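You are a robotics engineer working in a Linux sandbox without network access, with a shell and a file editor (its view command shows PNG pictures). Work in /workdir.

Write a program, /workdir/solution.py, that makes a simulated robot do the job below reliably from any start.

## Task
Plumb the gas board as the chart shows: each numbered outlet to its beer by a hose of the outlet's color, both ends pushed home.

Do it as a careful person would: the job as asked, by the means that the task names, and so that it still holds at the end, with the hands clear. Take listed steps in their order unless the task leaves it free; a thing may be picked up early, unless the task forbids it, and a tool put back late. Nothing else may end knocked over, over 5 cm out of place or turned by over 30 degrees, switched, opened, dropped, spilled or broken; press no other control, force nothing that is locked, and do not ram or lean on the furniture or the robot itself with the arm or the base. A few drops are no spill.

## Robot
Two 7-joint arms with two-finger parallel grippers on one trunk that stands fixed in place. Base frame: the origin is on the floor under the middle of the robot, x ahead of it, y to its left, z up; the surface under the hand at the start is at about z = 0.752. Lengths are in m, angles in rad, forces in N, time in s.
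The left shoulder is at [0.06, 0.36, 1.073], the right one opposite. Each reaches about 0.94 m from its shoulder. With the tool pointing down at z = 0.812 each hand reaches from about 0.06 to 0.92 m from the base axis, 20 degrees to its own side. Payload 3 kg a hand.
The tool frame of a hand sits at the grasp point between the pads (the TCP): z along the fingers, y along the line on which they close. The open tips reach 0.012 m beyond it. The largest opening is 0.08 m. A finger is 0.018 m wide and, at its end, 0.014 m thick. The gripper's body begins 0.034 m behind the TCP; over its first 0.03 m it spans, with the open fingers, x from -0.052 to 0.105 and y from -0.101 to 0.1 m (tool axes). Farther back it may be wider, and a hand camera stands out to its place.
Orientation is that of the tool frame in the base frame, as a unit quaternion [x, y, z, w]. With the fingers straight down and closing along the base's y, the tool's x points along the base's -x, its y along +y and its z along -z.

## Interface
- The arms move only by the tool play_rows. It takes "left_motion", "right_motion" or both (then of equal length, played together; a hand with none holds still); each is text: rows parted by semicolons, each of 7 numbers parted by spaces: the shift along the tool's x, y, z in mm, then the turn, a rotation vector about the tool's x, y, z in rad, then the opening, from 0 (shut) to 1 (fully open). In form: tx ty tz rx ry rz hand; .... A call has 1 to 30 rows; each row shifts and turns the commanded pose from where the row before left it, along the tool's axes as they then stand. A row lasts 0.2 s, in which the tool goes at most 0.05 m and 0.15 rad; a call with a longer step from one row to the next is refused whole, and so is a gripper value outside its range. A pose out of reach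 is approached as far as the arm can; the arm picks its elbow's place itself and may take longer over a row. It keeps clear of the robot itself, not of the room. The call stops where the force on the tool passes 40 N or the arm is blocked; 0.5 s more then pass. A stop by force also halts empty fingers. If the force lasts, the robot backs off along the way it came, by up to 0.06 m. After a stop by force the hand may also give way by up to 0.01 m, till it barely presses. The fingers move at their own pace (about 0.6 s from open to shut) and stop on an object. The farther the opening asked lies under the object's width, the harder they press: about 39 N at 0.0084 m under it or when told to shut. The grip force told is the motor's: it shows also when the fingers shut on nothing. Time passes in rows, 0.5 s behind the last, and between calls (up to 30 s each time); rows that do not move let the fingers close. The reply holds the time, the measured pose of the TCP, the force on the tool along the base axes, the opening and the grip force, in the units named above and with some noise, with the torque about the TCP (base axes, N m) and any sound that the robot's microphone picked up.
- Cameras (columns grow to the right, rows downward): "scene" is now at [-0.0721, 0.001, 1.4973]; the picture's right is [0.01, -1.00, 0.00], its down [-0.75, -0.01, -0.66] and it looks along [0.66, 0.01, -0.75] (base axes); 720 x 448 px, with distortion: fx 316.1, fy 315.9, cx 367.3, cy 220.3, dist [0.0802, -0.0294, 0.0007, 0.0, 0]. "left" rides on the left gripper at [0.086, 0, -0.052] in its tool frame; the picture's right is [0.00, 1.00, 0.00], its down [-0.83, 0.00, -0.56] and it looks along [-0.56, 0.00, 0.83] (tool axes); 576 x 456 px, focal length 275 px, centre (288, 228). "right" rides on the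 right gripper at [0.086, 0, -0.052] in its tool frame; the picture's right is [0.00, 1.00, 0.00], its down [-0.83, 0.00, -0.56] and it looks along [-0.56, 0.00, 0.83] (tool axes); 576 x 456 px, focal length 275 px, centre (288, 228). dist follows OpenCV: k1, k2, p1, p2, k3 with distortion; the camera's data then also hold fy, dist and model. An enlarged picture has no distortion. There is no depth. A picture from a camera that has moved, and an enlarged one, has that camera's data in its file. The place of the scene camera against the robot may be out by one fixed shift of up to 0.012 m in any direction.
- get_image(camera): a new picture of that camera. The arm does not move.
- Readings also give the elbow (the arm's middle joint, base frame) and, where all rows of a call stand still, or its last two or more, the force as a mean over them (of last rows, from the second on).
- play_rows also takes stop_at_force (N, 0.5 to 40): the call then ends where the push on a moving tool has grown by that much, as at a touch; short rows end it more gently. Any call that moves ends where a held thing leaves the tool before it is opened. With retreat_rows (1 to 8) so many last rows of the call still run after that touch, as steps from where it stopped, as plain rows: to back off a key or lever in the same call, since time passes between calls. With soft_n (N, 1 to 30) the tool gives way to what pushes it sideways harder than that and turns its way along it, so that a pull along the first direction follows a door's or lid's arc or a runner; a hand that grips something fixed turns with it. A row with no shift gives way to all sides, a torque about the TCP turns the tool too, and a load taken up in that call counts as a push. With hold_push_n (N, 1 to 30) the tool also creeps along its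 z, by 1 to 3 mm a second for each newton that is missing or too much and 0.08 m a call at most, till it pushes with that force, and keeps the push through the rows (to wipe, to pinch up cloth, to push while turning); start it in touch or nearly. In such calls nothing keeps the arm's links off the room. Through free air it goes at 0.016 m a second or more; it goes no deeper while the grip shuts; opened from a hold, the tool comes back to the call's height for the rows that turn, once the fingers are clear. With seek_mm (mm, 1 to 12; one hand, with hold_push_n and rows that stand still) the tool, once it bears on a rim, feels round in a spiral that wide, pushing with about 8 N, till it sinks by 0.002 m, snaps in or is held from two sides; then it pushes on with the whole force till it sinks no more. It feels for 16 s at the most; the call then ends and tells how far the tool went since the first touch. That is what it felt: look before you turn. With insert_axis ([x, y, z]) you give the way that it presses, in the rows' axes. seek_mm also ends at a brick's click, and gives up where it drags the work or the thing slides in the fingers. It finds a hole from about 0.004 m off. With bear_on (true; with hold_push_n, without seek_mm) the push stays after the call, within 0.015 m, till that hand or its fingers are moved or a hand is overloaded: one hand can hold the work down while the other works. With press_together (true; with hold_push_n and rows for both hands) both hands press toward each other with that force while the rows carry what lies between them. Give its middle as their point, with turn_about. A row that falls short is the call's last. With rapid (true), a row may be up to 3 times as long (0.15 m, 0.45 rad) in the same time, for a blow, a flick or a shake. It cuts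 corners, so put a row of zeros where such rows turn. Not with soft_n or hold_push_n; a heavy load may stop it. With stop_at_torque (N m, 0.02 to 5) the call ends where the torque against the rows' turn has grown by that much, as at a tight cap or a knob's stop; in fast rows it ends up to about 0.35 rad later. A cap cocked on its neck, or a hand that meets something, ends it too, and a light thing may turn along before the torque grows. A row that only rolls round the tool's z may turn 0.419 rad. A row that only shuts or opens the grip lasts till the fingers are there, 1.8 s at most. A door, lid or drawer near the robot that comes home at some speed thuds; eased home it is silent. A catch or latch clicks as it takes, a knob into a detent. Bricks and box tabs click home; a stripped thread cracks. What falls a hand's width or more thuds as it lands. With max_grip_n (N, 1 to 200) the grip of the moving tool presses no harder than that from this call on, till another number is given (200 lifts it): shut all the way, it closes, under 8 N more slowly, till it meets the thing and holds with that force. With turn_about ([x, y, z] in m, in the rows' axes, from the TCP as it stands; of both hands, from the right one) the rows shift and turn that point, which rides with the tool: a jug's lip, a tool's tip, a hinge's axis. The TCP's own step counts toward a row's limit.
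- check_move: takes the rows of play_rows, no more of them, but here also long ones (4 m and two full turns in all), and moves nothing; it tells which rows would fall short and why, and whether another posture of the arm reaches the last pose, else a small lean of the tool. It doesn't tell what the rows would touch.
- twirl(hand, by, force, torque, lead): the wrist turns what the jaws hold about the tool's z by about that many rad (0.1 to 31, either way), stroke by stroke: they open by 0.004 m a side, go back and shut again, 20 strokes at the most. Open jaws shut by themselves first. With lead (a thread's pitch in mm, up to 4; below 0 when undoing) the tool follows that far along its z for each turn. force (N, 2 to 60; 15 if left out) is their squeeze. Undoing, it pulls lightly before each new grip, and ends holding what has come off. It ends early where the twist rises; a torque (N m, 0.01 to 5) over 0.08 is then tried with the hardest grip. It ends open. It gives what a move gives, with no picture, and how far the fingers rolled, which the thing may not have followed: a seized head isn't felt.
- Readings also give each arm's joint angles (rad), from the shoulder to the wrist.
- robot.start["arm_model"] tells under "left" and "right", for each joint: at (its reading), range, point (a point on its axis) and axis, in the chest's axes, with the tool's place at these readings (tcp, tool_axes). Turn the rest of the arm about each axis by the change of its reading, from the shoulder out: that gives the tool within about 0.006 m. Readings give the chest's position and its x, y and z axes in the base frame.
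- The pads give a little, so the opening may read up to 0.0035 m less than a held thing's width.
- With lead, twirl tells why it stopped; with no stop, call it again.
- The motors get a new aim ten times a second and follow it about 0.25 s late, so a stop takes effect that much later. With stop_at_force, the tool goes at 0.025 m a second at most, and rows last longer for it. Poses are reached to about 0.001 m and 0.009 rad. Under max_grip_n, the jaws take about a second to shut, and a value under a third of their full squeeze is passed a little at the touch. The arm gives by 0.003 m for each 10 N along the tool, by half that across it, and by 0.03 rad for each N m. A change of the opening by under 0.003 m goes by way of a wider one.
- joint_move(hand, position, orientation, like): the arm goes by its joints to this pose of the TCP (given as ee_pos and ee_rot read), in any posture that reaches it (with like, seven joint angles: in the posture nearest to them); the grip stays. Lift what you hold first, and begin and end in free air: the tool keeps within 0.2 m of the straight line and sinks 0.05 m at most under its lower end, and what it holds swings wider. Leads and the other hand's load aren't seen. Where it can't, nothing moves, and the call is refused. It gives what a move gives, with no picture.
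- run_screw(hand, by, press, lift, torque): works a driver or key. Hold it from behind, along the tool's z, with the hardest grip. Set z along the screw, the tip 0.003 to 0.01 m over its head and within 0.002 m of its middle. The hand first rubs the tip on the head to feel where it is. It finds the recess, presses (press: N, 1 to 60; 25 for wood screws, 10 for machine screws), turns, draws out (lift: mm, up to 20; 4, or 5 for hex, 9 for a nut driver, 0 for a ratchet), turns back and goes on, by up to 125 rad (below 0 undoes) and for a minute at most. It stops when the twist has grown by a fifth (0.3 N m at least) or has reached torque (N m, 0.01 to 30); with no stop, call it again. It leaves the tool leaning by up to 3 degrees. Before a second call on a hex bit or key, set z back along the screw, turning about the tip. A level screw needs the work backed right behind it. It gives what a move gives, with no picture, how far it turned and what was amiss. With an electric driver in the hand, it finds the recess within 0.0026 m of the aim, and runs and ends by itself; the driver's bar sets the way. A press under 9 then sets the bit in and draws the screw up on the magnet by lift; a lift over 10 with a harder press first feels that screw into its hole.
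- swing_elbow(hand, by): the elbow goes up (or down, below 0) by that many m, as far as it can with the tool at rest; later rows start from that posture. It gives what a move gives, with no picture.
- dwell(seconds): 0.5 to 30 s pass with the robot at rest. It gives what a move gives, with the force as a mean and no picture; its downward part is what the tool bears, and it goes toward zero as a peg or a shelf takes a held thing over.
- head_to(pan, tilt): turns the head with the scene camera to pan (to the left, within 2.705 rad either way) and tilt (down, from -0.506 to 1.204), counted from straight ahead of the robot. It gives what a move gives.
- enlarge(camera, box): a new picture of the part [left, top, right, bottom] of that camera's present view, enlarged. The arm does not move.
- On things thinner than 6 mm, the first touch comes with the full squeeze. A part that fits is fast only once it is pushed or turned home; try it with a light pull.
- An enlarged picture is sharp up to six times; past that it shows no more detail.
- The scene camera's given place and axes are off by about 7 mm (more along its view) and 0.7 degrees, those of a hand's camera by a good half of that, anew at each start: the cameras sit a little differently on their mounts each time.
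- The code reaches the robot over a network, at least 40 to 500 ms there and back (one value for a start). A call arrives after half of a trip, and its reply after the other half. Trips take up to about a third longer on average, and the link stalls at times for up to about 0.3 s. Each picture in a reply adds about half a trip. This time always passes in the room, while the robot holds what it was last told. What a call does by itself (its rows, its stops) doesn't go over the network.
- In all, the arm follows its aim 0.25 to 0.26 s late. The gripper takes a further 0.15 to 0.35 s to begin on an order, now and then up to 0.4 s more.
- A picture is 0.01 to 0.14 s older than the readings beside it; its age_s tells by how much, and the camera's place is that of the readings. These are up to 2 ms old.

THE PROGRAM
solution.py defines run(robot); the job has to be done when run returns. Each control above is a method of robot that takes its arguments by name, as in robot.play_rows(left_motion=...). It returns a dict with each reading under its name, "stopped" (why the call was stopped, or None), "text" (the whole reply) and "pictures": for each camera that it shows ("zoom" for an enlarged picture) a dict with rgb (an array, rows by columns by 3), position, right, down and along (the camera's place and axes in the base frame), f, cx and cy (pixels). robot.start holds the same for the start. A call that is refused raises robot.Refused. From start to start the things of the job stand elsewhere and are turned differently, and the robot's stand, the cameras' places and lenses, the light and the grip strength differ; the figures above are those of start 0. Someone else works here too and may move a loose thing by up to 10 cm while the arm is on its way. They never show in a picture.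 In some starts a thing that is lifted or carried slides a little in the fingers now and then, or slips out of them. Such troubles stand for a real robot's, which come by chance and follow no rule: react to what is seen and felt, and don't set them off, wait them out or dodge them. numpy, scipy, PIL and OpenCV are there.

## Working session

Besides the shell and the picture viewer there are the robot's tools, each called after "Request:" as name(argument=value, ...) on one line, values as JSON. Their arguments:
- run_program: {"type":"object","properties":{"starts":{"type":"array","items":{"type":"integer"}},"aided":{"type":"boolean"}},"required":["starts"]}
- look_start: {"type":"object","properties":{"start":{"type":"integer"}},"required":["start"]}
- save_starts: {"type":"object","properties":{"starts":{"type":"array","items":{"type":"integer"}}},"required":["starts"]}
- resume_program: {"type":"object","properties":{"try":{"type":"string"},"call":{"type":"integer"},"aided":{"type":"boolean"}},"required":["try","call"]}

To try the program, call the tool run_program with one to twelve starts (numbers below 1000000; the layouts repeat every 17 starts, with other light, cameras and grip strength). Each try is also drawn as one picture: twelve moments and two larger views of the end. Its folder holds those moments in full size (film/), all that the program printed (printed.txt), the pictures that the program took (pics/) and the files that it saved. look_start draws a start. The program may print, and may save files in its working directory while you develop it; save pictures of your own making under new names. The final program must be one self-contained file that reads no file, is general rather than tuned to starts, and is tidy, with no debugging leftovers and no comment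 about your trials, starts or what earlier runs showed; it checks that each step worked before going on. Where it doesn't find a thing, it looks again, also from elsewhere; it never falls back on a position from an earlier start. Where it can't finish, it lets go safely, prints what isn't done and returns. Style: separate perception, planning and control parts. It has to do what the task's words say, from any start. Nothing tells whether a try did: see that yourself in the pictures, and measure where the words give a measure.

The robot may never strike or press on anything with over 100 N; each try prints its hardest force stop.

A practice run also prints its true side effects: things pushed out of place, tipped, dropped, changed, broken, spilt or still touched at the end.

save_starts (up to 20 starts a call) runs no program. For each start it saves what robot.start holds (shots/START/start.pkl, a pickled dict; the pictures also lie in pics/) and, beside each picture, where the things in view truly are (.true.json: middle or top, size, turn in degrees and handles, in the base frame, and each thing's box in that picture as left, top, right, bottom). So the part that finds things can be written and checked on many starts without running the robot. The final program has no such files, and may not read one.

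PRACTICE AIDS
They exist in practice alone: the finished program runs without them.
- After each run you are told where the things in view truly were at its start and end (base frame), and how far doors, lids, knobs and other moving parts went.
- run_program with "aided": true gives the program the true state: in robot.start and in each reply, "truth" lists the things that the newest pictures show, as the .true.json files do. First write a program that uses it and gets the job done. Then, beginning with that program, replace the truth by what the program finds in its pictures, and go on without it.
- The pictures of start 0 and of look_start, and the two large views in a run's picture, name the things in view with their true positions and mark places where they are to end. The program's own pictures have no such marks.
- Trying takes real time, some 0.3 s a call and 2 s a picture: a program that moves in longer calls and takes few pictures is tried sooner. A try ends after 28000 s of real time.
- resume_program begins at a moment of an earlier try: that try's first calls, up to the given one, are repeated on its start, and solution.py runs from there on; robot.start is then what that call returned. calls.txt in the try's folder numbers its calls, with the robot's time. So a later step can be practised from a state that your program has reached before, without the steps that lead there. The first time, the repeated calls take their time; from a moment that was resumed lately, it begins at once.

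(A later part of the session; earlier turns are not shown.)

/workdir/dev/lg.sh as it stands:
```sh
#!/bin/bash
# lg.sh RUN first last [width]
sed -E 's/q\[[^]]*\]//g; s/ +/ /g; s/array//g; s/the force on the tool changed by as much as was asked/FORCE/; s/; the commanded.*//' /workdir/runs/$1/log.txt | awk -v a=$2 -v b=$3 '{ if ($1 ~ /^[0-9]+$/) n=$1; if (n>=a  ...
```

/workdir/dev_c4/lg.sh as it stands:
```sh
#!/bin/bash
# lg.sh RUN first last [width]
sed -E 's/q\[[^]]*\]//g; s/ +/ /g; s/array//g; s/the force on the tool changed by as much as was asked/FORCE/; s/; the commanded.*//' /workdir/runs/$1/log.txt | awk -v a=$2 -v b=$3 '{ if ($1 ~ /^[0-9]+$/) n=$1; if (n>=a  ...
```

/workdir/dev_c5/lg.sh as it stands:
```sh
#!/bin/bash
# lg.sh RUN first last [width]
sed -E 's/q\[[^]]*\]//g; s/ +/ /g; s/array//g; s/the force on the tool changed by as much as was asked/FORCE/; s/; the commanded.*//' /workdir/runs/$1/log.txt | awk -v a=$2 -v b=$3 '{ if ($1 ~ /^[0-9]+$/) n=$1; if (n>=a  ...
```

```bash
cd /workdir; bash dev/lg.sh 015_start56 355 440 240
```

```text
 355 [649.0] make_lines/take_up_work/fetch_hose/look_from/move | l [0.764 0.327 0.799] F[-0.3 -1.1 0.4] op 29.5 26.7 
 356 make_lines/take_up_work/fetch_hose/look_from/look picture 84 left
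 refit_spot 0.2s (True, (([ 0.0005, 0.0001, -0.0004]), ([-0.1234, -0.9924, 0.0037]), ''))
 357 [650.9] make_lines/take_up_work/fetch_hose/settle/move | l [0.766 0.328 0.777] F[ 0.5 -0.7 0.4] op 29.5 26.7 
 358 [652.0] make_lines/take_up_work/fetch_hose/settle/step | l [0.766 0.328 0.777] F[ 1. -0.2 -0.4] op 29.5 26.7 
 359 [654.4] make_lines/take_up_work/fetch_hose | l [0.766 0.327 0.758] F[ 0.3 0.2 -0.5] op 29.5 26.7 
 360 [656.5] make_lines/take_up_work/fetch_hose | l [0.765 0.327 0.756] F[0.5 0.3 0.1] op 29.5 26.7 
 361 [658.0] make_lines/take_up_work/fetch_hose/set_grip/hold_still | l [0.765 0.327 0.756] F[-0.3 -0.2 -0.1] op 16.5 26.7 
 362 [662.0] make_lines/take_up_work/fetch_hose/move | l [0.678 0.328 1.088] F[ 0. 0.7 -0.3] op 16.5 26.7 
 363 [663.4] make_lines/feel_holds/wait op 16.5 26.7 
 364 make_lines/take_free_plug/hold_up_for/measure_hold/look picture 85 left
 held_plug 0.3s (([-0.2, -0. , 8.7]), 9.4, 'was', ([-0.5, -0. , 8.6]), '')
 365 [668.0] make_lines/take_free_plug/hold_up_for/set_out/move | l [0.552 0.058 1.191] F[ 0.1 -0.7 -1.2] op 16.5 26.7 
 366 [672.3] make_lines/take_free_plug/hold_up_for/set_out/swing | r [ 0.6 -0.201 1.057] F[-0.6 0.2 -0.5] op 16.5 26.7 
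 367 [675.0] make_lines/take_free_plug/look_from/move | r [ 0.555 -0.099 0.997] F[-1.5 -1. -0.1] op 16.5 59.7 
 368 make_lines/take_free_plug/look_from/look picture 86 right
 369 [677.3] make_lines/take_free_plug/look_from/move | r [ 0.645 -0.102 0.996] F[ 0.6 0.5 -0.4] op 16.5 59.7 
 370 make_lines/take_free_plug/look_from/look picture 87 right
 seek_plugs 1.6s ('red', [(0.74, ([0.621, 0.004, 1.004]), ([-0.49, -0.11, -0.87]))])
 hanging_plug 1.6s (0.74, ([ 0.0206, -0.0555, 0.0076]), ([-0.4888, -0.1122, -0.8651]), '')
 371 [681.9] make_lines/take_free_plug/move | r [ 0.622 -0.039 1.011] F[ 0.3 0.5 -0.1] op 16.5 39.8 
 372 make_lines/take_free_plug/look picture 88 right
 373 [684.5] make_lines/take_free_plug/settle/move | r [0.623 0.006 1.005] F[ 0.6 -0.1 0.5] op 16.5 39.8 
 374 [685.6] make_lines/take_free_plug/settle/step | r [0.622 0.006 1.006] F[ 0.2 -0.2 0.1] op 16.5 39.8 
 375 [687.0] make_lines/take_free_plug/set_grip/hold_still | r [0.621 0.006 1.006] F[0.2 0. 0.2] op 16.5 14.9 
 376 make_lines/take_free_plug/measure_hold/look picture 89 right
 held_plug 0.3s (([-0.6, -0. , -7.6]), 20.7, 'was', ([2., 0., 0.]), '')
 377 [689.2] make_lines/feel_holds/wait op 16.5 14.9 
 378 [694.0] make_lines/plug_in_first/move | l [0.642 0.106 0.818] F[-0.1 0.1 0.4] | r [ 0.638 -0.082 0.878] F[0.4 0.3 0.5] op 16.5 14.8 
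 379 make_lines/plug_in_first/measure_hold/look picture 90 right
 held_plug 0.3s (([-0.9, 0. , -8.7]), 20.9, 'was', ([-0.6, -0. , -7.6]), '')
## Setback: the second plug has slid in the fingers
 380 [696.1] make_lines/feel_holds/wait op 16.5 14.8 
 381 [698.4] make_lines/let_end_hang | l [0.64 0.106 0.97 ] F[0.9 0.3 0.1] | r [ 0.638 -0.084 1.033] F[ 0.1 -1.1 0.3] op 16.5 14.8 
 382 [700.0] make_lines/let_end_hang/set_grip/hold_still | r [ 0.638 -0.084 1.033] F[ 0.2 -0.1 -0. ] op 16.5 60.3 
 383 [701.9] make_lines/let_end_hang/step | r [ 0.638 -0.164 1.093] F[ 0.6 0.2 -0.6] op 16.5 60.3 
 384 [705.1] make_lines/let_end_hang/park/swing | r [ 0.36 -0.549 1.05 ] F[-1. -0.2 0.3] op 16.5 60.3 
 385 [706.5] make_lines/feel_holds/wait op 16.5 60.3 
 386 [708.3] make_lines/take_free_plug/hold_up_for/rise | l [0.641 0.107 1.081] F[ 0.7 -0.9 -0.1] op 16.5 60.3 
 387 make_lines/take_free_plug/hold_up_for/measure_hold/look picture 91 left
 held_plug 0.3s (([-0.3, 0. , 8.7]), 10.9, 'was', ([-0.2, -0. , 8.7]), '')
 388 [713.2] make_lines/take_free_plug/hold_up_for/set_out/move | l [0.552 0.059 1.191] F[ 0. 0.4 -0.7] op 16.8 60.3 
 389 [716.8] make_lines/take_free_plug/hold_up_for/set_out/swing | r [ 0.6 -0.199 1.056] F[ 0.3 -0.4 0.4] op 16.8 60.3 
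 390 [720.2] make_lines/take_free_plug/look_from/move | r [ 0.554 -0.101 0.997] F[0.5 1.1 0.7] op 16.8 60.3 
 391 make_lines/take_free_plug/look_from/look picture 92 right
 392 [722.8] make_lines/take_free_plug/look_from/move | r [ 0.645 -0.1 0.996] F[ 0. 0. -0.6] op 16.8 60.3 
 393 make_lines/take_free_plug/look_from/look picture 93 right
 seek_plugs 1.7s ('red', [(0.75, ([0.633, 0.009, 1. ]), ([-0.36, -0.21, -0.91]))])
 hanging_plug 1.7s (0.75, ([ 0.0332, -0.0511, 0.0032]), ([-0.3578, -0.2106, -0.9098]), '')
 394 [727.6] make_lines/take_free_plug/move | r [ 0.638 -0.034 1.011] F[-0.8 0.2 0.3] op 16.4 40.5 
 395 make_lines/take_free_plug/look picture 94 right
 396 [729.9] make_lines/take_free_plug/settle/move | r [0.634 0.01 1.002] F[ 0.1 0.1 -0.8] op 16.4 40.5 
 397 [731.0] make_lines/take_free_plug/settle/step | r [0.634 0.011 1.002] F[-0.3 0.3 1. ] op 16.4 40.5 
 398 [732.0] make_lines/take_free_plug/settle/step | r [0.632 0.01 1.003] F[ 0.2 0.4 -0.6] op 16.4 40.5 
 399 [733.6] make_lines/take_free_plug/set_grip/hold_still | r [0.633 0.01 1.003] F[ 0.1 -0. 0.1] op 16.4 16.4 
 400 make_lines/take_free_plug/measure_hold/look picture 95 right
 held_plug 0.3s (([-0.2, 0. , -4.7]), 26.1, 'was', ([2., 0., 0.]), '')
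 401 [735.7] make_lines/feel_holds/wait op 16.4 16.4 
 402 [740.8] make_lines/plug_in_first/move | l [0.64 0.103 0.817] F[-0.2 0.6 -0.1] | r [ 0.636 -0.084 0.881] F[-0.4 -0.1 -0.2] op 16.5 16.4 
 403 make_lines/plug_in_first/measure_hold/look picture 96 right
 held_plug 0.3s None
## Setback: the second plug has slid in the fingers
 404 [743.0] make_lines/feel_holds/wait op 16.3 16.4 
 405 [745.3] make_lines/let_end_hang | l [0.64 0.101 0.971] F[-0.1 1.1 -1. ] | r [ 0.637 -0.083 1.035] F[ 0.1 -0.9 0.3] op 16.3 16.4 
 406 [747.5] make_lines/let_end_hang/set_grip/hold_still | r [ 0.637 -0.083 1.036] F[ 0. -0.3 -0.2] op 16.3 59.7 thud
 407 [749.3] make_lines/let_end_hang/step | r [ 0.636 -0.163 1.096] F[-0.3 -0.1 0. ] op 16.3 59.7 
 408 [751.8] make_lines/let_end_hang/park/swing | r [ 0.36 -0.55 1.049] F[0.3 0.7 0.5] op 16.3 59.7 
 409 [753.2] make_lines/feel_holds/wait op 16.3 59.7 
 410 [755.0] make_lines/take_free_plug/hold_up_for/rise | l [0.64 0.103 1.082] F[-0.4 -0.8 -0.8] op 16.3 59.7 
 411 make_lines/take_free_plug/hold_up_for/measure_hold/look picture 97 left
 held_plug 0.3s (([-0.7, 0. , 8.3]), 10.4, 'was', ([-0.3, 0. , 8.7]), '')
 412 [759.9] make_lines/take_free_plug/hold_up_for/set_out/move | l [0.55 0.059 1.191] F[-0.4 -1. -1.2] op 16.3 59.7 
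 413 [763.5] make_lines/take_free_plug/hold_up_for/set_out/swing | r [ 0.6 -0.2 1.056] F[ 0.9 0. -0.3] op 16.3 59.7 
 414 [766.2] make_lines/take_free_plug/look_from/move | r [ 0.554 -0.101 0.996] F[-0.6 0.1 -0.1] op 16.3 59.7 
 415 make_lines/take_free_plug/look_from/look picture 98 right
 416 [768.8] make_lines/take_free_plug/look_from/move | r [ 0.646 -0.1 0.996] F[ 0. -0.4 0. ] op 16.3 59.7 
 417 make_lines/take_free_plug/look_from/look picture 99 right
 seek_plugs 2.2s ('red', [(0.77, ([0.637, 0.011, 0.998]), ([-0.26, -0.22, -0.94]))])
 hanging_plug 2.2s (0.77, ([ 0.0372, -0.0492, 0.0015]), ([-0.2555, -0.2217, -0.9411]), '')
 418 [773.8] make_lines/take_free_plug/move | r [ 0.638 -0.033 1.009] F[ 0. -0.1 0.2] op 16.3 39.7 
 419 make_lines/take_free_plug/look picture 100 right
 420 [776.1] make_lines/take_free_plug/settle/move | r [0.639 0.012 1.002] F[-0.2 0.6 0.4] op 16.3 39.7 
 421 [777.2] make_lines/take_free_plug/settle/step | r [0.638 0.012 1.001] F[ 0.1 -0.2 -0.1] op 16.3 39.7 
 422 [778.3] make_lines/take_free_plug/settle/step | r [0.637 0.012 1.001] F[0. 0.1 0.6] op 16.3 39.7 
 423 [779.8] make_lines/take_free_plug/set_grip/hold_still | r [0.638 0.012 1.001] F[-0.1 -0.1 -0.3] op 16.3 16.4 
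 424 make_lines/take_free_plug/measure_hold/look picture 101 right
 held_plug 0.3s (([ 2. , 0. , -0.4]), -0.1, 'was', ([2., 0., 0.]), '')
 425 [781.9] make_lines/feel_holds/wait op 16.3 16.4 
 426 [786.5] make_lines/plug_in_first/move | l [0.636 0.107 0.814] F[0. 0.1 0. ] | r [ 0.637 -0.082 0.886] F[1.1 0.2 1.7] op 16.3 16.4 
 427 make_lines/plug_in_first/measure_hold/look picture 102 right
 held_plug 0.3s (([ 2.1, 0. , -0.6]), 1.7, 'was', ([ 2. , 0. , -0.4]), '')
 428 make_lines/plug_in_first/plug_in/measure_hold/look picture 103 left
 held_plug 0.3s (([-0.9, 0. , 8.4]), 10.4, 'was', ([-0.7, 0. , 8.3]), '')
 429 [790.0] make_lines/plug_in_first/plug_in/move | l [0.64 0.104 0.791] F[-0.5 0.6 0.2] op 16.3 16.4 
 430 [791.1] make_lines/plug_in_first/plug_in/settle/move | l [0.637 0.111 0.791] F[-0.7 0.5 0.4] op 16.3 16.4 
 431 [792.1] make_lines/plug_in_first/plug_in/settle/step | l [0.638 0.111 0.79 ] F[-0.1 0.7 -0.2] op 16.3 16.4 
 432 [796.2] make_lines/plug_in_first/plug_in/push_home/step | l [0.638 0.132 0.79 ] F[ 3.3 -12. -3.1] op 16.3 16.4 snap
 433 [797.5] make_lines/plug_in_first/plug_in/push_home/relax/hold_still | l [0.638 0.132 0.79 ] F[ 2.8 -11.9 -3.1] op 16.3 16.4 
 434 [798.6] make_lines/plug_in_first/plug_in/push_home/relax/step | l [0.638 0.132 0.79 ] F[-0.6 -4.1 1.4] op 16.3 16.4 
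 435 [799.8] make_lines/plug_in_first/plug_in/push_home/relax/hold_still | l [0.638 0.132 0.79 ] F[-0.6 -3.8 0.6] op 16.3 16.4 
 436 [800.9] make_lines/plug_in_first/plug_in/push_home/relax/step | l [0.638 0.132 0.79 ] F[ 0.2 -4.3 0.2] op 16.3 16.4 
 437 [802.1] make_lines/plug_in_first/plug_in/push_home/relax/hold_still | l [0.638 0.132 0.79 ] F[-0.3 -3.9 0.7] op 16.3 16.4 
 438 [803.2] make_lines/plug_in_first/plug_in/push_home/relax/step | l [0.638 0.132 0.79 ] F[-0.3 -0.3 0.7] op 16.3 16.4 
 439 [804.8] make_lines/plug_in_first/plug_in/push_home/stands_a_pull/step | l [0.638 0.132 0.79 ] F[-4. 3.7 1.6] op 16.3 16.4 
 440 [805.9] make_lines/plug_in_first/plug_in/push_home/stands_a_pull/step | l [0.638 0.132 0.79 ] F[-4.3 -0.4 1.2] op 16.3 16.4 
```

```bash
cd /workdir; cat dev/p7_ctl.py dev/p8_job.py
```

```text
# ----------------------------------------------------------------------------------------------
# Control: arms, grippers and cameras
# ----------------------------------------------------------------------------------------------

def as_rows(poses, opening):
    """The rows that lead from the first pose through the others."""
    rows = [[*(1000 * a.local(b.p)), *turn_between(a, b), opening / WIDEST]
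            for a, b in zip(poses, poses[1:])]
    return ";".join(" ".join(f"{v:.5f}" for v in row) for row in rows)


class Body:
    """The arms and cameras. Every move starts from the measured pose, so errors don't add up."""

    def __init__(self, robot):
        self.robot = robot
        self.reading = robot.start
        self.arms = {hand: Arm(robot.start, hand) for hand in HANDS}
        self.grip = dict.fromkeys(HANDS, WIDEST)
        self.tuning = {}             # by camera: its mount's error and its colour gains
        self.overview = None
        self.snaps = 0               # how often a latch was heard

    def call(self, control, **arguments):
        try:
            return getattr(self.robot, control)(**arguments)
        except self.robot.Refused as refusal:
            raise Setback(f"the robot refused {control}: {refusal}") from refusal

    def pose(self, hand):
        return Pose(np.array(self.reading[hand + "_ee_pos"], float),
                    Rotation.from_quat(self.reading[hand + "_ee_rot"]).as_matrix())

    def posture(self, hand):
        return np.array(self.reading[hand + "_joint angles"], float)

    def opening(self, hand):
        return self.reading[hand + "_opening"]

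    def force(self, hand):
        momentary = self.reading[hand + "_contact_force"]
        return np.array(self.reading.get(hand + "_mean force", momentary))

    def look(self, camera, box=None):
        if box is None:
            picture = self.call("get_image", camera=camera)["pictures"][camera]
        else:
            box = [int(v) for v in box]
            picture = self.call("enlarge", camera=camera, box=box)["pictures"]["zoom"]
        return View(picture, *self.tuning.get(camera, ()))

    def look_from(self, hand, pose, box=None):
        self.move({hand: [pose]}, rest=1)
        return self.look(hand, box)

    def turn_head(self, pan, tilt):
        self.reading = self.call("head_to", pan=pan, tilt=tilt)
        self.overview = self.look("scene")

    def look_closely(self, points):
        """The scene camera's picture, enlarged to hold the points."""
        pixels = np.clip(self.overview.project(points), 0, self.overview.rgb.shape[1::-1])
        return self.look("scene", [*pixels.min(0), *pixels.max(0)])

    def play(self, paths, **options):
        """Run row poses, the first being where each hand is. True if all got to their last."""
        for first in range(0, max(map(len, paths.values())) - 1, 30):
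            rows = {hand + "_motion": as_rows(path[first:first + 31], self.grip[hand])
                    for hand, path in paths.items()}
            self.reading = self.call("play_rows", **rows, **options)
            self.snaps += "snap" in str(self.reading.get("heard"))
            if self.reading["stopped"] or "out of reach" in self.reading["text"]:
                return False
        return True

    def try_move(self, goals, rest=0, stride=0.045, **options):
        """Take each hand through its list of poses, then rest for so many rows."""
        paths = glide([[self.pose(hand), *poses] for hand, poses in goals.items()], stride)
        return self.play({hand: [self.pose(hand), *path, *path[-1:] * rest]
                          for hand, path in zip(goals, paths)}, **options)

    def move(self, goals, **options):
        if not self.try_move(goals, **options):
            raise Setback(f"a move of the {' and '.join(goals)} hand was cut short")

    def settle(self, hand, goal):
        """Go to a pose near by, to a fraction of a millimetre."""
        self.move({hand: [goal]})
        for _ in range(2):
            miss = goal.p - self.pose(hand).p
            if np.linalg.norm(miss) > 0.0007:
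                self.step(hand, 0.6 * miss)

    def step(self, hand, shift, **options):
        return self.try_move({hand: [self.pose(hand).shifted(shift)]}, **options)

    def hold_still(self, hand, rows=1, **options):
        self.play({hand: [self.pose(hand)] * (rows + 1)}, **options)

    def wait(self, seconds):
        self.reading = self.call("dwell", seconds=seconds)

    def set_grip(self, hand, opening):
        self.grip[hand] = opening
        self.hold_still(hand)

    def swing(self, hand, goal, posture):
        """Go to a pose by the joints, through free air."""
        self.reading = self.call("joint_move", hand=hand, position=goal.p.tolist(),
                                 orientation=Rotation.from_matrix(goal.R).as_quat().tolist(),
                                 like=[float(q) for q in posture])
        if self.reading["stopped"]:
            raise Setback(f"a swing of the {hand} arm was cut short")

    def set_out(self, hand, way):
        """Go to the first pose of a way, in a posture from which the rest of it is easy."""
        arm, now = self.arms[hand], self.posture(hand)
        posture, ease = arm.best_posture(way, now)
        if arm.follow(now[None], [self.pose(hand), *way])[0][0] > min(ease - 0.1, 0.7):
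            self.move({hand: way[:1]})
        else:
            self.swing(hand, way[0], posture)

    def rise(self, hand, height):
        """Go up to a height, at first straight up and then drawing the hand in a little."""
        pose = self.pose(hand)
        rise = height - pose.p[2]
        if rise > 0.03:
            self.try_move({hand: [pose.shifted(UP * min(rise / 2, 0.06)),
                                  pose.shifted([min(0, 0.68 - pose.p[0]), 0, rise])]})

    def parked(self, hand):
        return gap(self.pose(hand), PARKED[hand])[0] < 0.02

    def back_off(self, hand):
        """Draw a hand back along its fingers, unless it is parked."""
        if not self.parked(hand):
            self.step(hand, -0.12 * self.pose(hand).R[:, 2])

    def park(self, hand):
        self.rise(hand, 1.03)
        if not self.parked(hand) or abs(self.posture(hand) - PARKED_POSTURE).max() > 0.4:
            try:
                self.swing(hand, PARKED[hand], PARKED_POSTURE)
            except Setback:
                self.move({hand: [PARKED[hand]]})

    def relax(self, hand):
        """Give way until the hand bears next to nothing."""
        for _ in range(3):
            self.hold_still(hand, 2)
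            if np.linalg.norm(self.force(hand)) < 3:
                break
            self.step(hand, self.force(hand) / 3500)

    def push_home(self, hand, axis, travel):
        """Push the held plug about so far along an axis. True if it is heard to latch and then
        stands a light pull; otherwise it is drawn back to where it was."""
        start, snaps = self.pose(hand).p, self.snaps

        def gone():
            return (self.pose(hand).p - start) @ axis

        self.step(hand, axis * (travel + 0.006), stride=0.002, stop_at_force=16)
        if self.snaps == snaps:
            self.hold_still(hand, 2, hold_push_n=25, seek_mm=4,
                            insert_axis=(axis @ self.pose(hand).R).tolist())
        for force in (22, 30):
            if self.snaps == snaps and gone() > travel - SOCKET_DEPTH / 2:
                self.relax(hand)
                self.step(hand, axis * 0.018, stride=0.0015, stop_at_force=force)
        self.relax(hand)
        if self.snaps > snaps and self.stands_a_pull(hand, axis):
            return True
        self.draw_out(hand, axis, gone() + 0.004)
        return False

    def draw_out(self, hand, axis, travel):
        if not self.step(hand, -axis * travel, stride=0.002, stop_at_force=25):
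            raise Setback("the plug sticks in its socket")

    def stands_a_pull(self, hand, axis):
        before, bearing = self.pose(hand).p, self.force(hand)
        self.step(hand, -axis * 0.003, rest=3)
        given, resisting = (before - self.pose(hand).p) @ axis, (self.force(hand) - bearing) @ axis
        self.step(hand, axis * 0.003)
        return given < 0.0015 and resisting > 3


# ----------------------------------------------------------------------------------------------
# The job
# ----------------------------------------------------------------------------------------------

class Job:
    """Does one step at a time, chosen by what the hands hold and which plugs are home."""

    STEPS_PER_PLUG = 24              # so many steps without a further plug home end the job
    SEATED = 0.0045                  # a plug that is home seems to stand out by less than this

    def __init__(self, robot):
        self.body = Body(robot)
        self.plan = None
        self.lines = []
        self.done = False
        self.line = None             # the line being made
        self.held = {}               # by hand: the plug in the tool frame, or None for another hold
        self.setbacks = 0            # in a row
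        self.failed = []             # places where picking failed
        self.mended = Counter()      # by line and hand: tries to take a plug out again
        self.outlooks = itertools.cycle((1.2, 0.5, 0.85))     # headings for looks at the board

    def run(self):
        try:
            self.get_bearings()
            self.make_lines()
        except Setback as setback:
            print("Can't go on:", setback)
        finally:
            self.finish()

    def make_lines(self):
        most_home, steps_left = 0, self.STEPS_PER_PLUG
        while steps_left and not self.done:
            try:
                self.next_step()
                self.setbacks = 0
            except Setback as setback:
                print("Setback:", setback)
                self.setbacks += 1
            home = sum(len(line.seated) for line in self.lines)
            steps_left = self.STEPS_PER_PLUG if home > most_home else steps_left - 1
            most_home = max(most_home, home)

    def next_step(self):
        self.feel_holds()
        hands = list(self.held)      # the older hold comes first
        if not hands:
            self.take_up_work()
        elif len(hands) == 2:
            unfit = [hand for hand in hands if not self.can_push(hand)]
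            if unfit or self.setbacks:
                self.let_end_hang((unfit + hands)[0])
            else:
                self.plug_in_first(hands[0])
        elif not self.line.seated and self.setbacks < 4:
            self.take_free_plug(other(hands[0]))
        elif self.line.seated and self.setbacks < 2 and fit_for_pushing(self.held[hands[0]]):
            self.plug_in_second(hands[0])
        else:
            self.lay_down(hands[0])

    def take_up_work(self):
        """With empty hands: mend a line that isn't right, or else begin the next one."""
        self.park()
        standing = self.check_sockets()
        for (line, hand), out in standing.items():
            if len(line.seated) == 1 or out > self.SEATED and self.mended[line, hand] < 2:
                self.mended[line, hand] += 1
                return self.unplug(hand, line, out)
        if self.open_lines():
            return self.fetch_hose()
        self.done = True

    def open_lines(self):
        return [line for line in self.lines if len(line.seated) < 2]

    def park(self):
        for hand in HANDS:
            self.body.park(hand)

    # Getting to know the board

    def get_bearings(self):
        """Find the board and the chart, calibrate the cameras, and read the chart."""
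        body = self.body
        body.try_move({hand: [PARKED[hand]] for hand in HANDS})
        for pan, tilt, farther in ((0, 0.75, 0), (0.2, 0.9, 0.05), (-0.2, 0.9, 0.025),
                                   (0, 0.6, 0.075)):
            try:
                self.park()
                body.turn_head(pan, tilt)
                board = self.locate_board(farther)
                chart, self.lines = self.study_chart(board)
                self.plan = Planner(body.arms, board, chart)
                return
            except Setback as setback:
                print("Setback:", setback)
        raise Setback("the board and its chart weren't made out")

    def study_chart(self, board):
        """The chart's frame and its lines."""
        view = self.body.look_closely(board.apply(corners((0.2,), (-0.36, 0.36), (-0.02, 0.38))))
        chart = find_chart(view, board)
        lines = chart and read_chart(view, chart, self.look_at_board(board), board)
        if not lines:
            raise Setback("the chart can't be read")
        return chart, lines

    def look_at_board(self, board):
        return self.body.look_closely(board.apply(corners((-0.16, 0.16), (-0.2, 0.2), (0.05,))))

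    def locate_board(self, farther):
        """The board's frame, from views of all three cameras; their tuning comes with it."""
        body = self.body
        body.tuning = {}
        board = find_board(body.look("scene", (120, 60, 600, 360)))
        if board is None:
            raise Setback("the board isn't in view")
        rough, views = {"scene": board}, {"scene": [self.look_at_board(board)]}
        for hand, side in zip(HANDS, SIDE):
            middle = board.apply([0.06, side * 0.05, BAR_TOP])
            views[hand] = [body.look_from(hand, looking_at(middle, 0.36 + farther, -side * 0.2))]
            board = rough[hand] = find_board(views[hand][0]) or board
            for pose in label_outlooks(board, side, farther):
                views[hand].append(body.look_from(hand, pose))
            body.park(hand)
        board, errors, agreeing = calibrate(views, rough)
        if agreeing["scene"] < 8 or min(agreeing[hand] for hand in HANDS) < 14:
            raise Setback("the cameras don't agree on the board's place")
        body.tuning = {camera: (errors[camera], white_gains(views[camera][0], board))
                       for camera in views}
        body.overview = body.look("scene")
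        return board

    # Checks

    def feel_holds(self):
        """Bring what is known of the holds up to date with the fingers' openings."""
        self.body.wait(0.5)
        for hand in list(self.held):
            if self.body.opening(hand) < 0.002:
                print(f"The hose slipped out of the {hand} hand.")
                del self.held[hand]
            elif self.body.opening(hand) < 0.011:
                self.held[hand] = None

    def can_push(self, hand):
        return self.plan.can_push(hand, self.line, self.held[hand])

    def check_holds(self):
        if any(self.body.opening(hand) < 0.002 for hand in self.held):
            raise Setback("a hand has lost its hold")

    def measure_hold(self, hand):
        """See how the plug sits between the fingers."""
        if self.held[hand] is not None:
            view, tool = self.body.look(hand, (173, 243, 403, 425)), self.body.pose(hand)
            self.held[hand] = held_plug(view, tool, self.line.colour, self.held[hand])

    def check_sockets(self):
        """How far each plug that was pushed home stands out; those that have come out are noted."""
        standing = {}
        view = self.look_at_board(self.plan.board)
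        for line, hand in itertools.product(self.lines, HANDS):
            if hand not in line.seated:
                continue
            home = self.plan.home(hand, line)
            out = standing_out(view, line.colour, home)
            if out > self.SEATED:
                out = min(out, standing_out(self.look_down(hand, home.p, 0.22), line.colour, home))
            if out > SOCKET_DEPTH:
                print(f"A plug of the hose of outlet {line.number} has come out.")
                line.seated.remove(hand)
            else:
                standing[line, hand] = out
        return standing

    # Finding and taking a hose

    def unprinted(self, view):
        """A view without the chart and the outlets' labels, which have the hoses' colours."""
        labels = self.plan.board.apply(corners(*BOARD_PARTS["outlet bar"][:2], (BAR_TOP,)))
        return view.without(labels, self.plan.chart.apply(corners(*CHART_PANEL)))

    def spots_on_table(self, views):
        """What views of the table's left and right show: spots on hoses, and litter."""
        found = []
        for view, side in zip(views, SIDE):
            y0, y1 = sorted((side * 0.15, side * 0.62))
            found.append(survey(self.unprinted(view), self.plan.table, (-0.26, y0), (0.32, y1)))
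        spots, litter = zip(*found)
        return sum(spots, []), np.vstack(litter)

    def search_from_head(self):
        sides = [self.plan.table.apply(corners((-0.24, 0.28), (side * 0.18, side * 0.52), (0,)))
                 for side in SIDE]
        return self.spots_on_table([self.body.look_closely(side) for side in sides])

    def search_from_hands(self):
        table = self.plan.table
        return self.spots_on_table([self.look_down(hand, table.apply([0, side * 0.33, 0]), 0.38)
                                    for hand, side in zip(HANDS, SIDE)])

    def search_board(self):
        """What lies on the board and close by it. The hands look from other places each time."""
        board, heading = self.plan.board, next(self.outlooks)
        views = [self.look_down(hand, board.p, 0.38, -side * heading, (70, 25, 506, 370))
                 for hand, side in zip(HANDS, SIDE)]
        surroundings = board.apply(corners((-0.22, 0.2), (-0.23, 0.23), (0.03,)))
        views.append(self.body.look_closely(surroundings))
        low, high = board.apply([[-0.23, -0.25, -0.008], [0.2, 0.25, 0.09]])
        seated = [self.plan.home(hand, line) for line in self.lines for hand in line.seated]
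        return survey_in_depth([self.unprinted(view) for view in views], low, high, seated)

    def look_down(self, hand, target, distance, heading=0.0, box=None):
        """A steep view of a place by a hand's camera; the hand comes back to its parking place."""
        self.body.grip[hand] = WIDEST
        view = self.body.look_from(hand, looking_at(target, distance, heading, 0.3), box)
        self.body.park(hand)
        return view

    def find_grasp(self):
        """A grasp on a hose that is still needed. After a drop, the search begins on the board."""
        searches = [self.search_from_head, self.search_board, self.search_from_hands]
        if self.line in self.open_lines():
            searches = [self.search_board] * 2 + searches
        colours = {line.colour for line in self.open_lines()}
        for search in searches:
            spots, litter = search()
            spots = [spot for spot in spots if spot.colour in colours]
            postures = {hand: self.body.posture(hand) for hand in HANDS}
            grasp = self.plan.choose_grasp(spots, litter, postures, self.failed)
            if grasp:
                return grasp
        raise Setback("no hose that is needed lies where it can be taken")

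    def fetch_hose(self):
        """Take a hose where it lies, and lift it."""
        body, grasp = self.body, self.find_grasp()
        hand, spot, way = grasp.hand, grasp.spot, self.plan.picking_way(grasp)
        self.failed.append(spot.pose.p)
        body.grip[hand] = spot.opening
        body.set_out(hand, way)
        place = refit_spot([body.look_from(hand, pose) for pose in way[1:3]], spot)
        if place is None or gap(place, spot.pose)[0] > 0.008:
            raise Setback("the hose isn't where it was seen")
        place = self.plan.grounded(place, spot.on_plug)
        tool = grasp.tool(place)
        body.settle(hand, tool.shifted(UP * 0.022))
        if not body.try_move({hand: [tool.shifted(UP * 0.004)]}, stride=0.003, stop_at_force=5):
            raise Setback("the fingers met something on their way down")
        body.try_move({hand: [tool]}, stride=0.001, stop_at_force=4)
        body.set_grip(hand, 0)
        if not 0.002 < body.opening(hand) < 0.02:
            body.set_grip(hand, spot.opening)
            raise Setback("the fingers didn't close on the hose")
        self.failed.pop()
        self.line = next(line for line in self.open_lines() if line.colour == spot.colour)
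        on_plug = spot.on_plug and body.opening(hand) > 0.012
        self.held[hand] = centred(body.pose(hand).inverse() @ place) if on_plug else None
        body.move({hand: way[4:]}, stride=0.025)

    def hold_up_for(self, hand):
        """Hold the hose up with the other hand, and bring this one round. Returns about where the
        free plug hangs, and two poses from which to look at it."""
        body, plan, holder = self.body, self.plan, other(hand)
        body.back_off(hand)
        top, near = plan.showing(holder, twist=(0, 0, 0.3, -0.3)[self.setbacks])
        if gap(body.pose(holder), top)[0] > 0.03:
            body.park(hand)
            body.rise(holder, top.p[2] - 0.1)
        self.measure_hold(holder)
        hold = self.held[holder] if self.can_push(holder) else IDEAL_HOLD
        entry = plan.entry(holder, self.line, hold)
        body.set_out(holder, carrying([top, *plan.hovering(entry), entry], hold))
        self.check_holds()

        way = plan.facing_way(hand, near)
        own_entry = plan.entry(hand, self.line, IDEAL_HOLD)
        onward = plan.waiting(hand, entry) + plan.hovering(own_entry)[1:]
        body.grip[hand] = 0.06
        body.set_out(hand, way + carrying(onward, IDEAL_HOLD))
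        if self.setbacks or self.held[holder] is None:
            body.wait(6)             # till the hose swings no more
        return near, way[1:3]

    def take_free_plug(self, hand):
        """Take the plug that hangs down from the other hand."""
        body, plan, holder, colour = self.body, self.plan, other(hand), self.line.colour
        near, outlooks = self.hold_up_for(hand)
        views = [body.look_from(hand, pose) for pose in outlooks]
        self.check_holds()
        plug = hanging_plug(views, colour, near)
        if plug is None:
            raise Setback("no plug is seen to hang still from the hose")

        def tool_at(plug):
            frame = frame_along(plug.pose.p, plug.pose.R[:, 0], plan.approach(hand))
            return frame.nudged(-IDEAL_HOLD.p)

        body.grip[hand] = 0.04
        body.move({hand: [tool_at(plug).nudged(-UP * back) for back in (0.09, 0.045)]}, rest=1)
        plug = fit_plug([views[-1], body.look(hand)], colour, plug.pose,
                        spread_of(np.eye(3) * 0.002, 0.3, 0.1, 0.1))
        if plug.score < 0.55:
            raise Setback("the hanging plug has moved")
        body.settle(hand, tool_at(plug))
        body.set_grip(hand, 0)
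        self.held[hand] = IDEAL_HOLD
        self.measure_hold(hand)
        taken = body.opening(hand) > 0.011 and fit_for_pushing(self.held[hand])
        if not taken and body.opening(holder) > 0.002:
            del self.held[hand]
            body.set_grip(hand, 0.04)
            raise Setback("the hanging plug wasn't taken well")

    def let_end_hang(self, hand):
        """Give up a hand's hold, high up and aside of the other hand, to take hold anew."""
        body, approach = self.body, self.plan.approach(hand)
        lift = self.plan.board.p[2] + 0.22 - min(body.pose(each).p[2] for each in HANDS)
        if lift > 0.02:
            body.try_move({each: [body.pose(each).shifted(UP * lift)] for each in HANDS})
        here, there = body.pose(hand), body.pose(other(hand))
        if here.p[2] > there.p[2] + 0.09:
            reach = 0.85 * np.linalg.norm(here.p - there.p)
            body.try_move({hand: [Pose(there.p + reach * (0.5 * UP - 0.87 * approach), here.R)]})
        del self.held[hand]
        body.set_grip(hand, 0.06)
        body.step(hand, 0.06 * UP - 0.08 * approach)
        body.park(hand)

    def lay_down(self, hand):
        """Put the hose on the board."""
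        body, rest = self.body, self.plan.resting(hand, self.line)
        body.back_off(other(hand))
        body.park(other(hand))
        above = rest.shifted(UP * max(body.pose(hand).p[2] - rest.p[2] - 0.08, 0.03))
        body.try_move({hand: [above]})
        body.try_move({hand: [rest]}, stride=0.005, stop_at_force=6)
        self.let_go(hand, 0.05)

    # Plugging in

    def plug_in_first(self, hand):
        """Bring both plugs down to the board, and push this hand's home."""
        plan, second = self.plan, other(hand)
        entry = plan.entry(hand, self.line, self.held[hand])
        frames = {hand: plan.hovering(entry), second: plan.waiting(second, entry)}
        self.body.move({each: carrying(frames[each], self.held[each]) for each in HANDS})
        self.check_holds()
        self.measure_hold(second)
        if not fit_for_pushing(self.held[second]):
            raise Setback("the second plug has slid in the fingers")
        self.plug_in(hand, entry)

    def plug_in_second(self, hand):
        entry = self.plan.entry(hand, self.line, self.held[hand])
        self.body.move({hand: carrying(self.plan.hovering(entry)[1:], self.held[hand])})
        self.plug_in(hand, entry)

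    def plug_in(self, hand, entry):
        """From just above the mouth: push the plug home and let go. If the tip misses the mouth,
        try lower and higher, since the height is what the camera measures worst."""
        body = self.body
        for height in (0, -0.0045, 0.0045):
            self.check_holds()
            self.measure_hold(hand)
            if not fit_for_pushing(self.held[hand]):
                raise Setback("the plug has slid in the fingers")
            axis, tool = entry.R[:, 0], entry.nudged(UP * height) @ self.held[hand].inverse()
            body.move({hand: [tool.shifted(-0.011 * axis)]}, stride=0.01)
            body.settle(hand, tool.shifted(-0.006 * axis))
            self.check_holds()
            if body.push_home(hand, axis, 0.006 + SOCKET_DEPTH):
                self.line.seated.add(hand)
                return self.let_go(hand, 0.027)
        raise Setback("the plug didn't latch")

    def unplug(self, hand, line, out):
        """Draw a plug from its socket, to push it in anew; if the hose's other end is loose, lift
        the hose off the board."""
        body, entry = self.body, self.plan.entry(hand, line, IDEAL_HOLD)
        depth = SOCKET_DEPTH - max(out - 0.0015, 0)
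        tool = entry.nudged(ALONG * depth) @ IDEAL_HOLD.inverse()
        body.grip[hand] = 0.027
        body.set_out(hand, [tool.shifted(UP * 0.2), tool])
        body.settle(hand, tool.nudged(-UP * 0.03))
        body.move({hand: [tool]}, stride=0.003, stop_at_force=6)
        body.set_grip(hand, 0)
        try:
            if not 0.011 < body.opening(hand) < 0.02:
                raise Setback("the fingers didn't close on the plug")
            body.draw_out(hand, entry.R[:, 0], depth + 0.014)
        except Setback:
            body.set_grip(hand, 0.027)
            raise
        self.line, self.held[hand] = line, IDEAL_HOLD
        line.seated.remove(hand)
        if not line.seated:
            body.step(hand, 0.3 * UP - 0.05 * entry.R[:, 0], stride=0.012)

    def let_go(self, hand, opening):
        body = self.body
        del self.held[hand]
        body.set_grip(hand, opening)
        clear = body.pose(hand).nudged(-UP * 0.035)
        body.try_move({hand: [clear, clear.shifted([-0.05, side_of(hand) * 0.08, 0.22])]})
        body.park(hand)

    # The end

    def finish(self):
        """Leave the hands empty and clear, and tell how far the job got."""
        try:
            if len(self.held) == 2:
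                self.let_end_hang("left")
            for hand in list(self.held):
                self.lay_down(hand)
            self.park()
        except Setback as setback:
            print("The hands didn't get clear:", setback)
        if not self.lines:
            print("Not done: no line is plumbed.")
        for line in self.open_lines():
            print(f"Not done: outlet {line.number} has {len(line.seated)} of its two plugs home.")
        if self.done:
            print("All lines are plumbed as the chart shows.")


def run(robot):
    Job(robot).run()
```

```bash
cd /workdir; ls runs/015_start56; cat dev/rec.py | head -80; for s in 48 56 57 58 59 60 61 62 63 64 65 66; do echo "== $s"; grep -E "fetch_hose/set_grip" runs/015_start$s/log.txt | sed -E 's/.*\| ([lr]) \[([^]]*)\].*op (.*)/\1 \2  op \3/' | tr '\n' ';'; echo; echo "snaps $(grep -c snap runs/015_start$s/log.txt) thud $(grep -c thud runs/015_start$s/log.txt) push_steps $(grep -c 'push_home/step' runs/015_start$s/log.txt) seeks $(grep -c 'push_home/hold_still' runs/015_start$s/log.txt) drawouts $(grep -c draw_out runs/015_start$s/log.txt)"; done
```

```text
D.pkl
calls.txt
film
film.png
log.txt
pics
printed.txt
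solution.py


# ---- development recorder (not part of the final program) ----
import pickle as _pickle, sys as _sys, time as _time, builtins as _b
np.set_printoptions(precision=4, suppress=True, linewidth=220)
_LOG = None
def _log(*a):
    _b.print(*a, file=_LOG, flush=True)
def print(*a):
    _b.print(*a); _log("##", *a)
def _where():
    f, names = _sys._getframe(2), []
    while f:
        if f.f_code.co_name not in ("run", "call", "play", "try_move", "next_step", "_run", "w", "f") and f.f_globals is globals():
            names.append(f.f_code.co_name)
        f = f.f_back
    return "/".join(names[::-1])
class _Rec:
    def __init__(s, r): s.r = r; s.start = r.start; s.Refused = r.Refused; s.log = []; s.last = r.start; s.truth = None
    def __getattr__(s, n):
        def f(**k):
            tag = _where()
            try: r = getattr(s.r, n)(**k)
            except s.Refused as e:
                _log("   REFUSED", tag, n, e); raise
            s.n = s.__dict__.get("n", 0) + 1
            if n in ("get_image", "enlarge"):
                p = dict(list(r["pictures"].values())[0]); p["rgb"] = cv2.imencode(".jpg", np.ascontiguousarray(p["rgb"][..., ::-1]), [1, 97, cv2.IMWRITE_JPEG_SAMPLING_FACTOR, cv2.IMWRITE_JPEG_SAMPLING_FACTOR_444])[1]
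                s.log.append(dict(tag=tag, camera=k["camera"], pic=p, truth=r.get("truth"), call=s.n, reading={a: b for a, b in s.last.items() if a[:4] in ("left", "righ", "cloc")})); s.truth = r.get("truth")
                _log(f"{s.n:4d}         {tag} picture {len(s.log) - 1} {k['camera']}")
            elif "clock" in r:
                s.last = r; t = f"{s.n:4d} [{r['clock']:5.1f}] {tag}"
                for h in HANDS:
                    if h + "_motion" in k or k.get("hand") == h:
                        t += f" | {h[0]} {np.round(r[h + '_ee_pos'], 3)} F{np.round(r.get(h + '_mean force', r[h + '_contact_force']), 1)} q{np.round(r[h + '_joint angles'], 1)}"
                t += f" op {r['left_opening'] * 1000:.1f} {r['right_opening'] * 1000:.1f} {r.get('heard', '')}"
                if r.get("stopped"): t += " STOP " + r["stopped"][:100]
                t += "".join(" REACH " + l[:160] for l in r["text"].split("\n") if "reach" in l or "short" in l)
                _log(t)
            return r
        return f
def _spy(name, show):
    g = globals()[name]
    def w(*a, **k):
        t = _time.time(); r = g(*a, **k); _log(f"       {name} {_time.time() - t:.1f}s", show(r, *a)); return r
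    globals()[name] = w
def _err(p):
    T = [t for t in (_REC.truth or []) if "plug" in t["name"]]
    if not T: return ""
    c = p.apply([0.0025, 0, 0]); t = min(T, key=lambda t: np.linalg.norm(c - t["centre"]))
    return f"err {np.round(1000 * (c - t['centre']), 1)} tilt {np.degrees(np.arccos(-p.R[2, 0])):.0f}/{t['tilt']}"
_spy("calibrate", lambda r, *a: (r[0].p, r[2]))
_spy("find_chart", lambda r, *a: r and (r.p, heading_of(r.R[:, 1]) - np.pi / 2))
_spy("read_chart", lambda r, *a: r and [(tuple(map(int, l.sockets)), l.colour) for l in r])
_spy("survey", lambda r, *a: ([(s.colour[0], np.round(s.pose.p[:2], 3).tolist(), int(s.uncovered)) for s in r[0] if s.on_plug], len(r[0])))
_spy("refit_spot", lambda r, v, s: (s.on_plug, r and (r.p - s.pose.p, r.R[:, 0], _err(r))))
_spy("hanging_plug", lambda p, v, c, n: p and (round(p.score, 2), p.pose.p - n, p.pose.R[:, 0], _err(p.pose)))
_spy("held_plug", lambda r, v, t, c, e: r and (np.round(r.p * 1000, 1), round(float(np.degrees(np.arcsin(r.R[2, 0]))), 1), "was", np.round(e.p * 1000, 1), _err(t @ r)))
_spy("seek_plugs", lambda r, v, c, *a: (c, [(round(p.score, 2), np.round(p.pose.p, 3), np.round(p.pose.R[:, 0], 2)) for p in r]))
_spy("standing_out", lambda r, *a: r if r is None else round(1000 * r, 1))
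_run = run
def run(robot):
    global _LOG, _REC, _JOB
    _LOG = open("log.txt", "w"); _REC = _Rec(robot); job = _JOB = Job(_REC); t = _time.time()
    try: job.run()
    finally:
        _log("real time", _time.time() - t); pl = job.plan
        _pickle.dump(dict(log=_REC.log, err={k: v[0] for k, v in job.body.tuning.items()}, gains={k: v[1] for k, v in job.body.tuning.items()}, board=pl and (pl.board.p, pl.board.R), chart=pl and (pl.chart.p, pl.chart.R)), open("D.pkl", "wb"))
== 48
l 0.466 0.245 0.754  op 16.9 79.8 ;r  0.474 -0.285  0.755  op 27.8 16.7 ;l 0.608 0.293 0.756  op 16.5 27.5 ;r  0.591 -0.333  0.754  op 26.7 16.6 ;l 0.764 0.266 0.754  op 16.5 27.2 ;r  0.689 -0.377  0.754  op 26.8 4.9 ;
snaps 12 thud 0 push_steps 12 seeks 2 drawouts 0
== 56
r  0.509 -0.29   0.756  op 80.0 16.5 ;l 0.519 0.347 0.756  op 16.6 27.5 ;r  0.628 -0.262  0.756  op 27.2 16.7 ;l 0.653 0.325 0.754  op 16.5 27.1 ;r  0.78  -0.268  0.755  op 26.4 16.5 ;l 0.765 0.327 0.756  op 16.5 26.7 ;
snaps 13 thud 1 push_steps 13 seeks 4 drawouts 1
== 57
l 0.517 0.244 0.756  op 16.8 80.1 ;r  0.566 -0.397  0.754  op 26.7 16.9 ;l 0.637 0.23  0.755  op 16.8 26.8 ;l 0.822 0.168 0.756  op 16.9 26.9 ;r  0.633 -0.38   0.755  op 26.9 16.8 ;r  0.674 -0.481  0.754  op 27.2 5.2 ;
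snaps 12 thud 0 push_steps 13 seeks 5 drawouts 0
== 58
r  0.507 -0.233  0.755  op 80.1 16.7 ;l 0.502 0.297 0.755  op 16.7 26.4 ;l 0.626 0.352 0.755  op 16.6 27.0 ;l 0.747 0.282 0.755  op 16.8 27.0 ;r  0.624 -0.261  0.754  op 27.3 16.7 ;r  0.763 -0.241  0.755  op 26.8 16.8 ;
snaps 12 thud 0 push_steps 12 seeks 2 drawouts 0
== 59
r  0.487 -0.465  0.754  op 79.8 17.0 ;r  0.642 -0.452  0.755  op 26.8 16.8 ;l 0.7   0.176 0.754  op 16.9 27.3 ;r  0.722 -0.411  0.754  op 26.9 17.0 ;l 0.599 0.262 0.754  op 5.0 27.4 ;l 0.508 0.139 0.754  op 16.9 26.5 ;
snaps 12 thud 0 push_steps 12 seeks 1 drawouts 0
== 60
r  0.5   -0.352  0.754  op 80.0 17.0 ;l 0.57  0.196 0.755  op 17.2 27.0 ;r  0.634 -0.415  0.755  op 27.2 16.8 ;l 0.65  0.217 0.754  op 17.2 26.9 ;r  0.773 -0.345  0.755  op 26.8 17.3 ;l 0.768 0.167 0.756  op 17.2 27.2 ;
snaps 12 thud 0 push_steps 12 seeks 4 drawouts 0
== 61
r  0.461 -0.408  0.755  op 79.9 17.0 ;l 0.466 0.168 0.756  op 16.8 27.2 ;l 0.576 0.196 0.755  op 16.6 26.9 ;r  0.588 -0.404  0.755  op 27.2 16.9 ;l 0.683 0.207 0.755  op 16.7 26.5 ;r  0.754 -0.388  0.755  op 26.6 16.5 ;
snaps 12 thud 0 push_steps 12 seeks 3 drawouts 0
== 62
l 0.458 0.385 0.755  op 16.7 80.1 ;r  0.463 -0.248  0.755  op 26.6 16.6 ;r  0.572 -0.241  0.754  op 26.8 16.8 ;l 0.581 0.349 0.755  op 16.8 27.0 ;l 0.698 0.333 0.755  op 16.8 27.4 ;r  0.766 -0.26   0.754  op 27.6 16.6 ;
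snaps 12 thud 0 push_steps 13 seeks 3 drawouts 0
== 63
r  0.45  -0.279  0.754  op 80.1 16.8 ;l 0.451 0.218 0.755  op 17.0 26.9 ;r  0.582 -0.287  0.755  op 26.7 17.1 ;l 0.63  0.24  0.755  op 17.5 27.0 ;l 0.688 0.274 0.755  op 17.0 26.5 ;r  0.733 -0.275  0.755  op 26.9 17.0 ;
snaps 12 thud 0 push_steps 12 seeks 1 drawouts 0
== 64
r  0.447 -0.244  0.755  op 79.7 16.8 ;l 0.446 0.329 0.756  op 16.8 27.0 ;l 0.572 0.372 0.755  op 16.9 26.7 ;r  0.639 -0.197  0.754  op 26.6 16.8 ;r  0.744 -0.187  0.755  op 27.5 16.8 ;l 0.746 0.381 0.754  op 16.7 26.6 ;
snaps 12 thud 0 push_steps 12 seeks 0 drawouts 0
== 65
l 0.467 0.244 0.755  op 16.8 80.0 ;r  0.473 -0.285  0.756  op 26.8 16.4 ;l 0.609 0.291 0.756  op 16.8 27.5 ;l 0.765 0.265 0.754  op 16.8 27.0 ;r  0.59  -0.333  0.756  op 27.0 16.7 ;r  0.685 -0.382  0.754  op 27.4 5.1 ;
snaps 12 thud 0 push_steps 12 seeks 2 drawouts 0
== 66
r  0.469 -0.226  0.755  op 80.2 17.1 ;l 0.467 0.282 0.755  op 16.7 27.3 ;l 0.573 0.286 0.756  op 16.4 26.8 ;r  0.582 -0.27   0.756  op 27.7 16.5 ;r  0.697 -0.263  0.755  op 26.8 16.8 ;l 0.707 0.308 0.755  op 16.5 26.8 ;
snaps 12 thud 0 push_steps 12 seeks 3 drawouts 0
```

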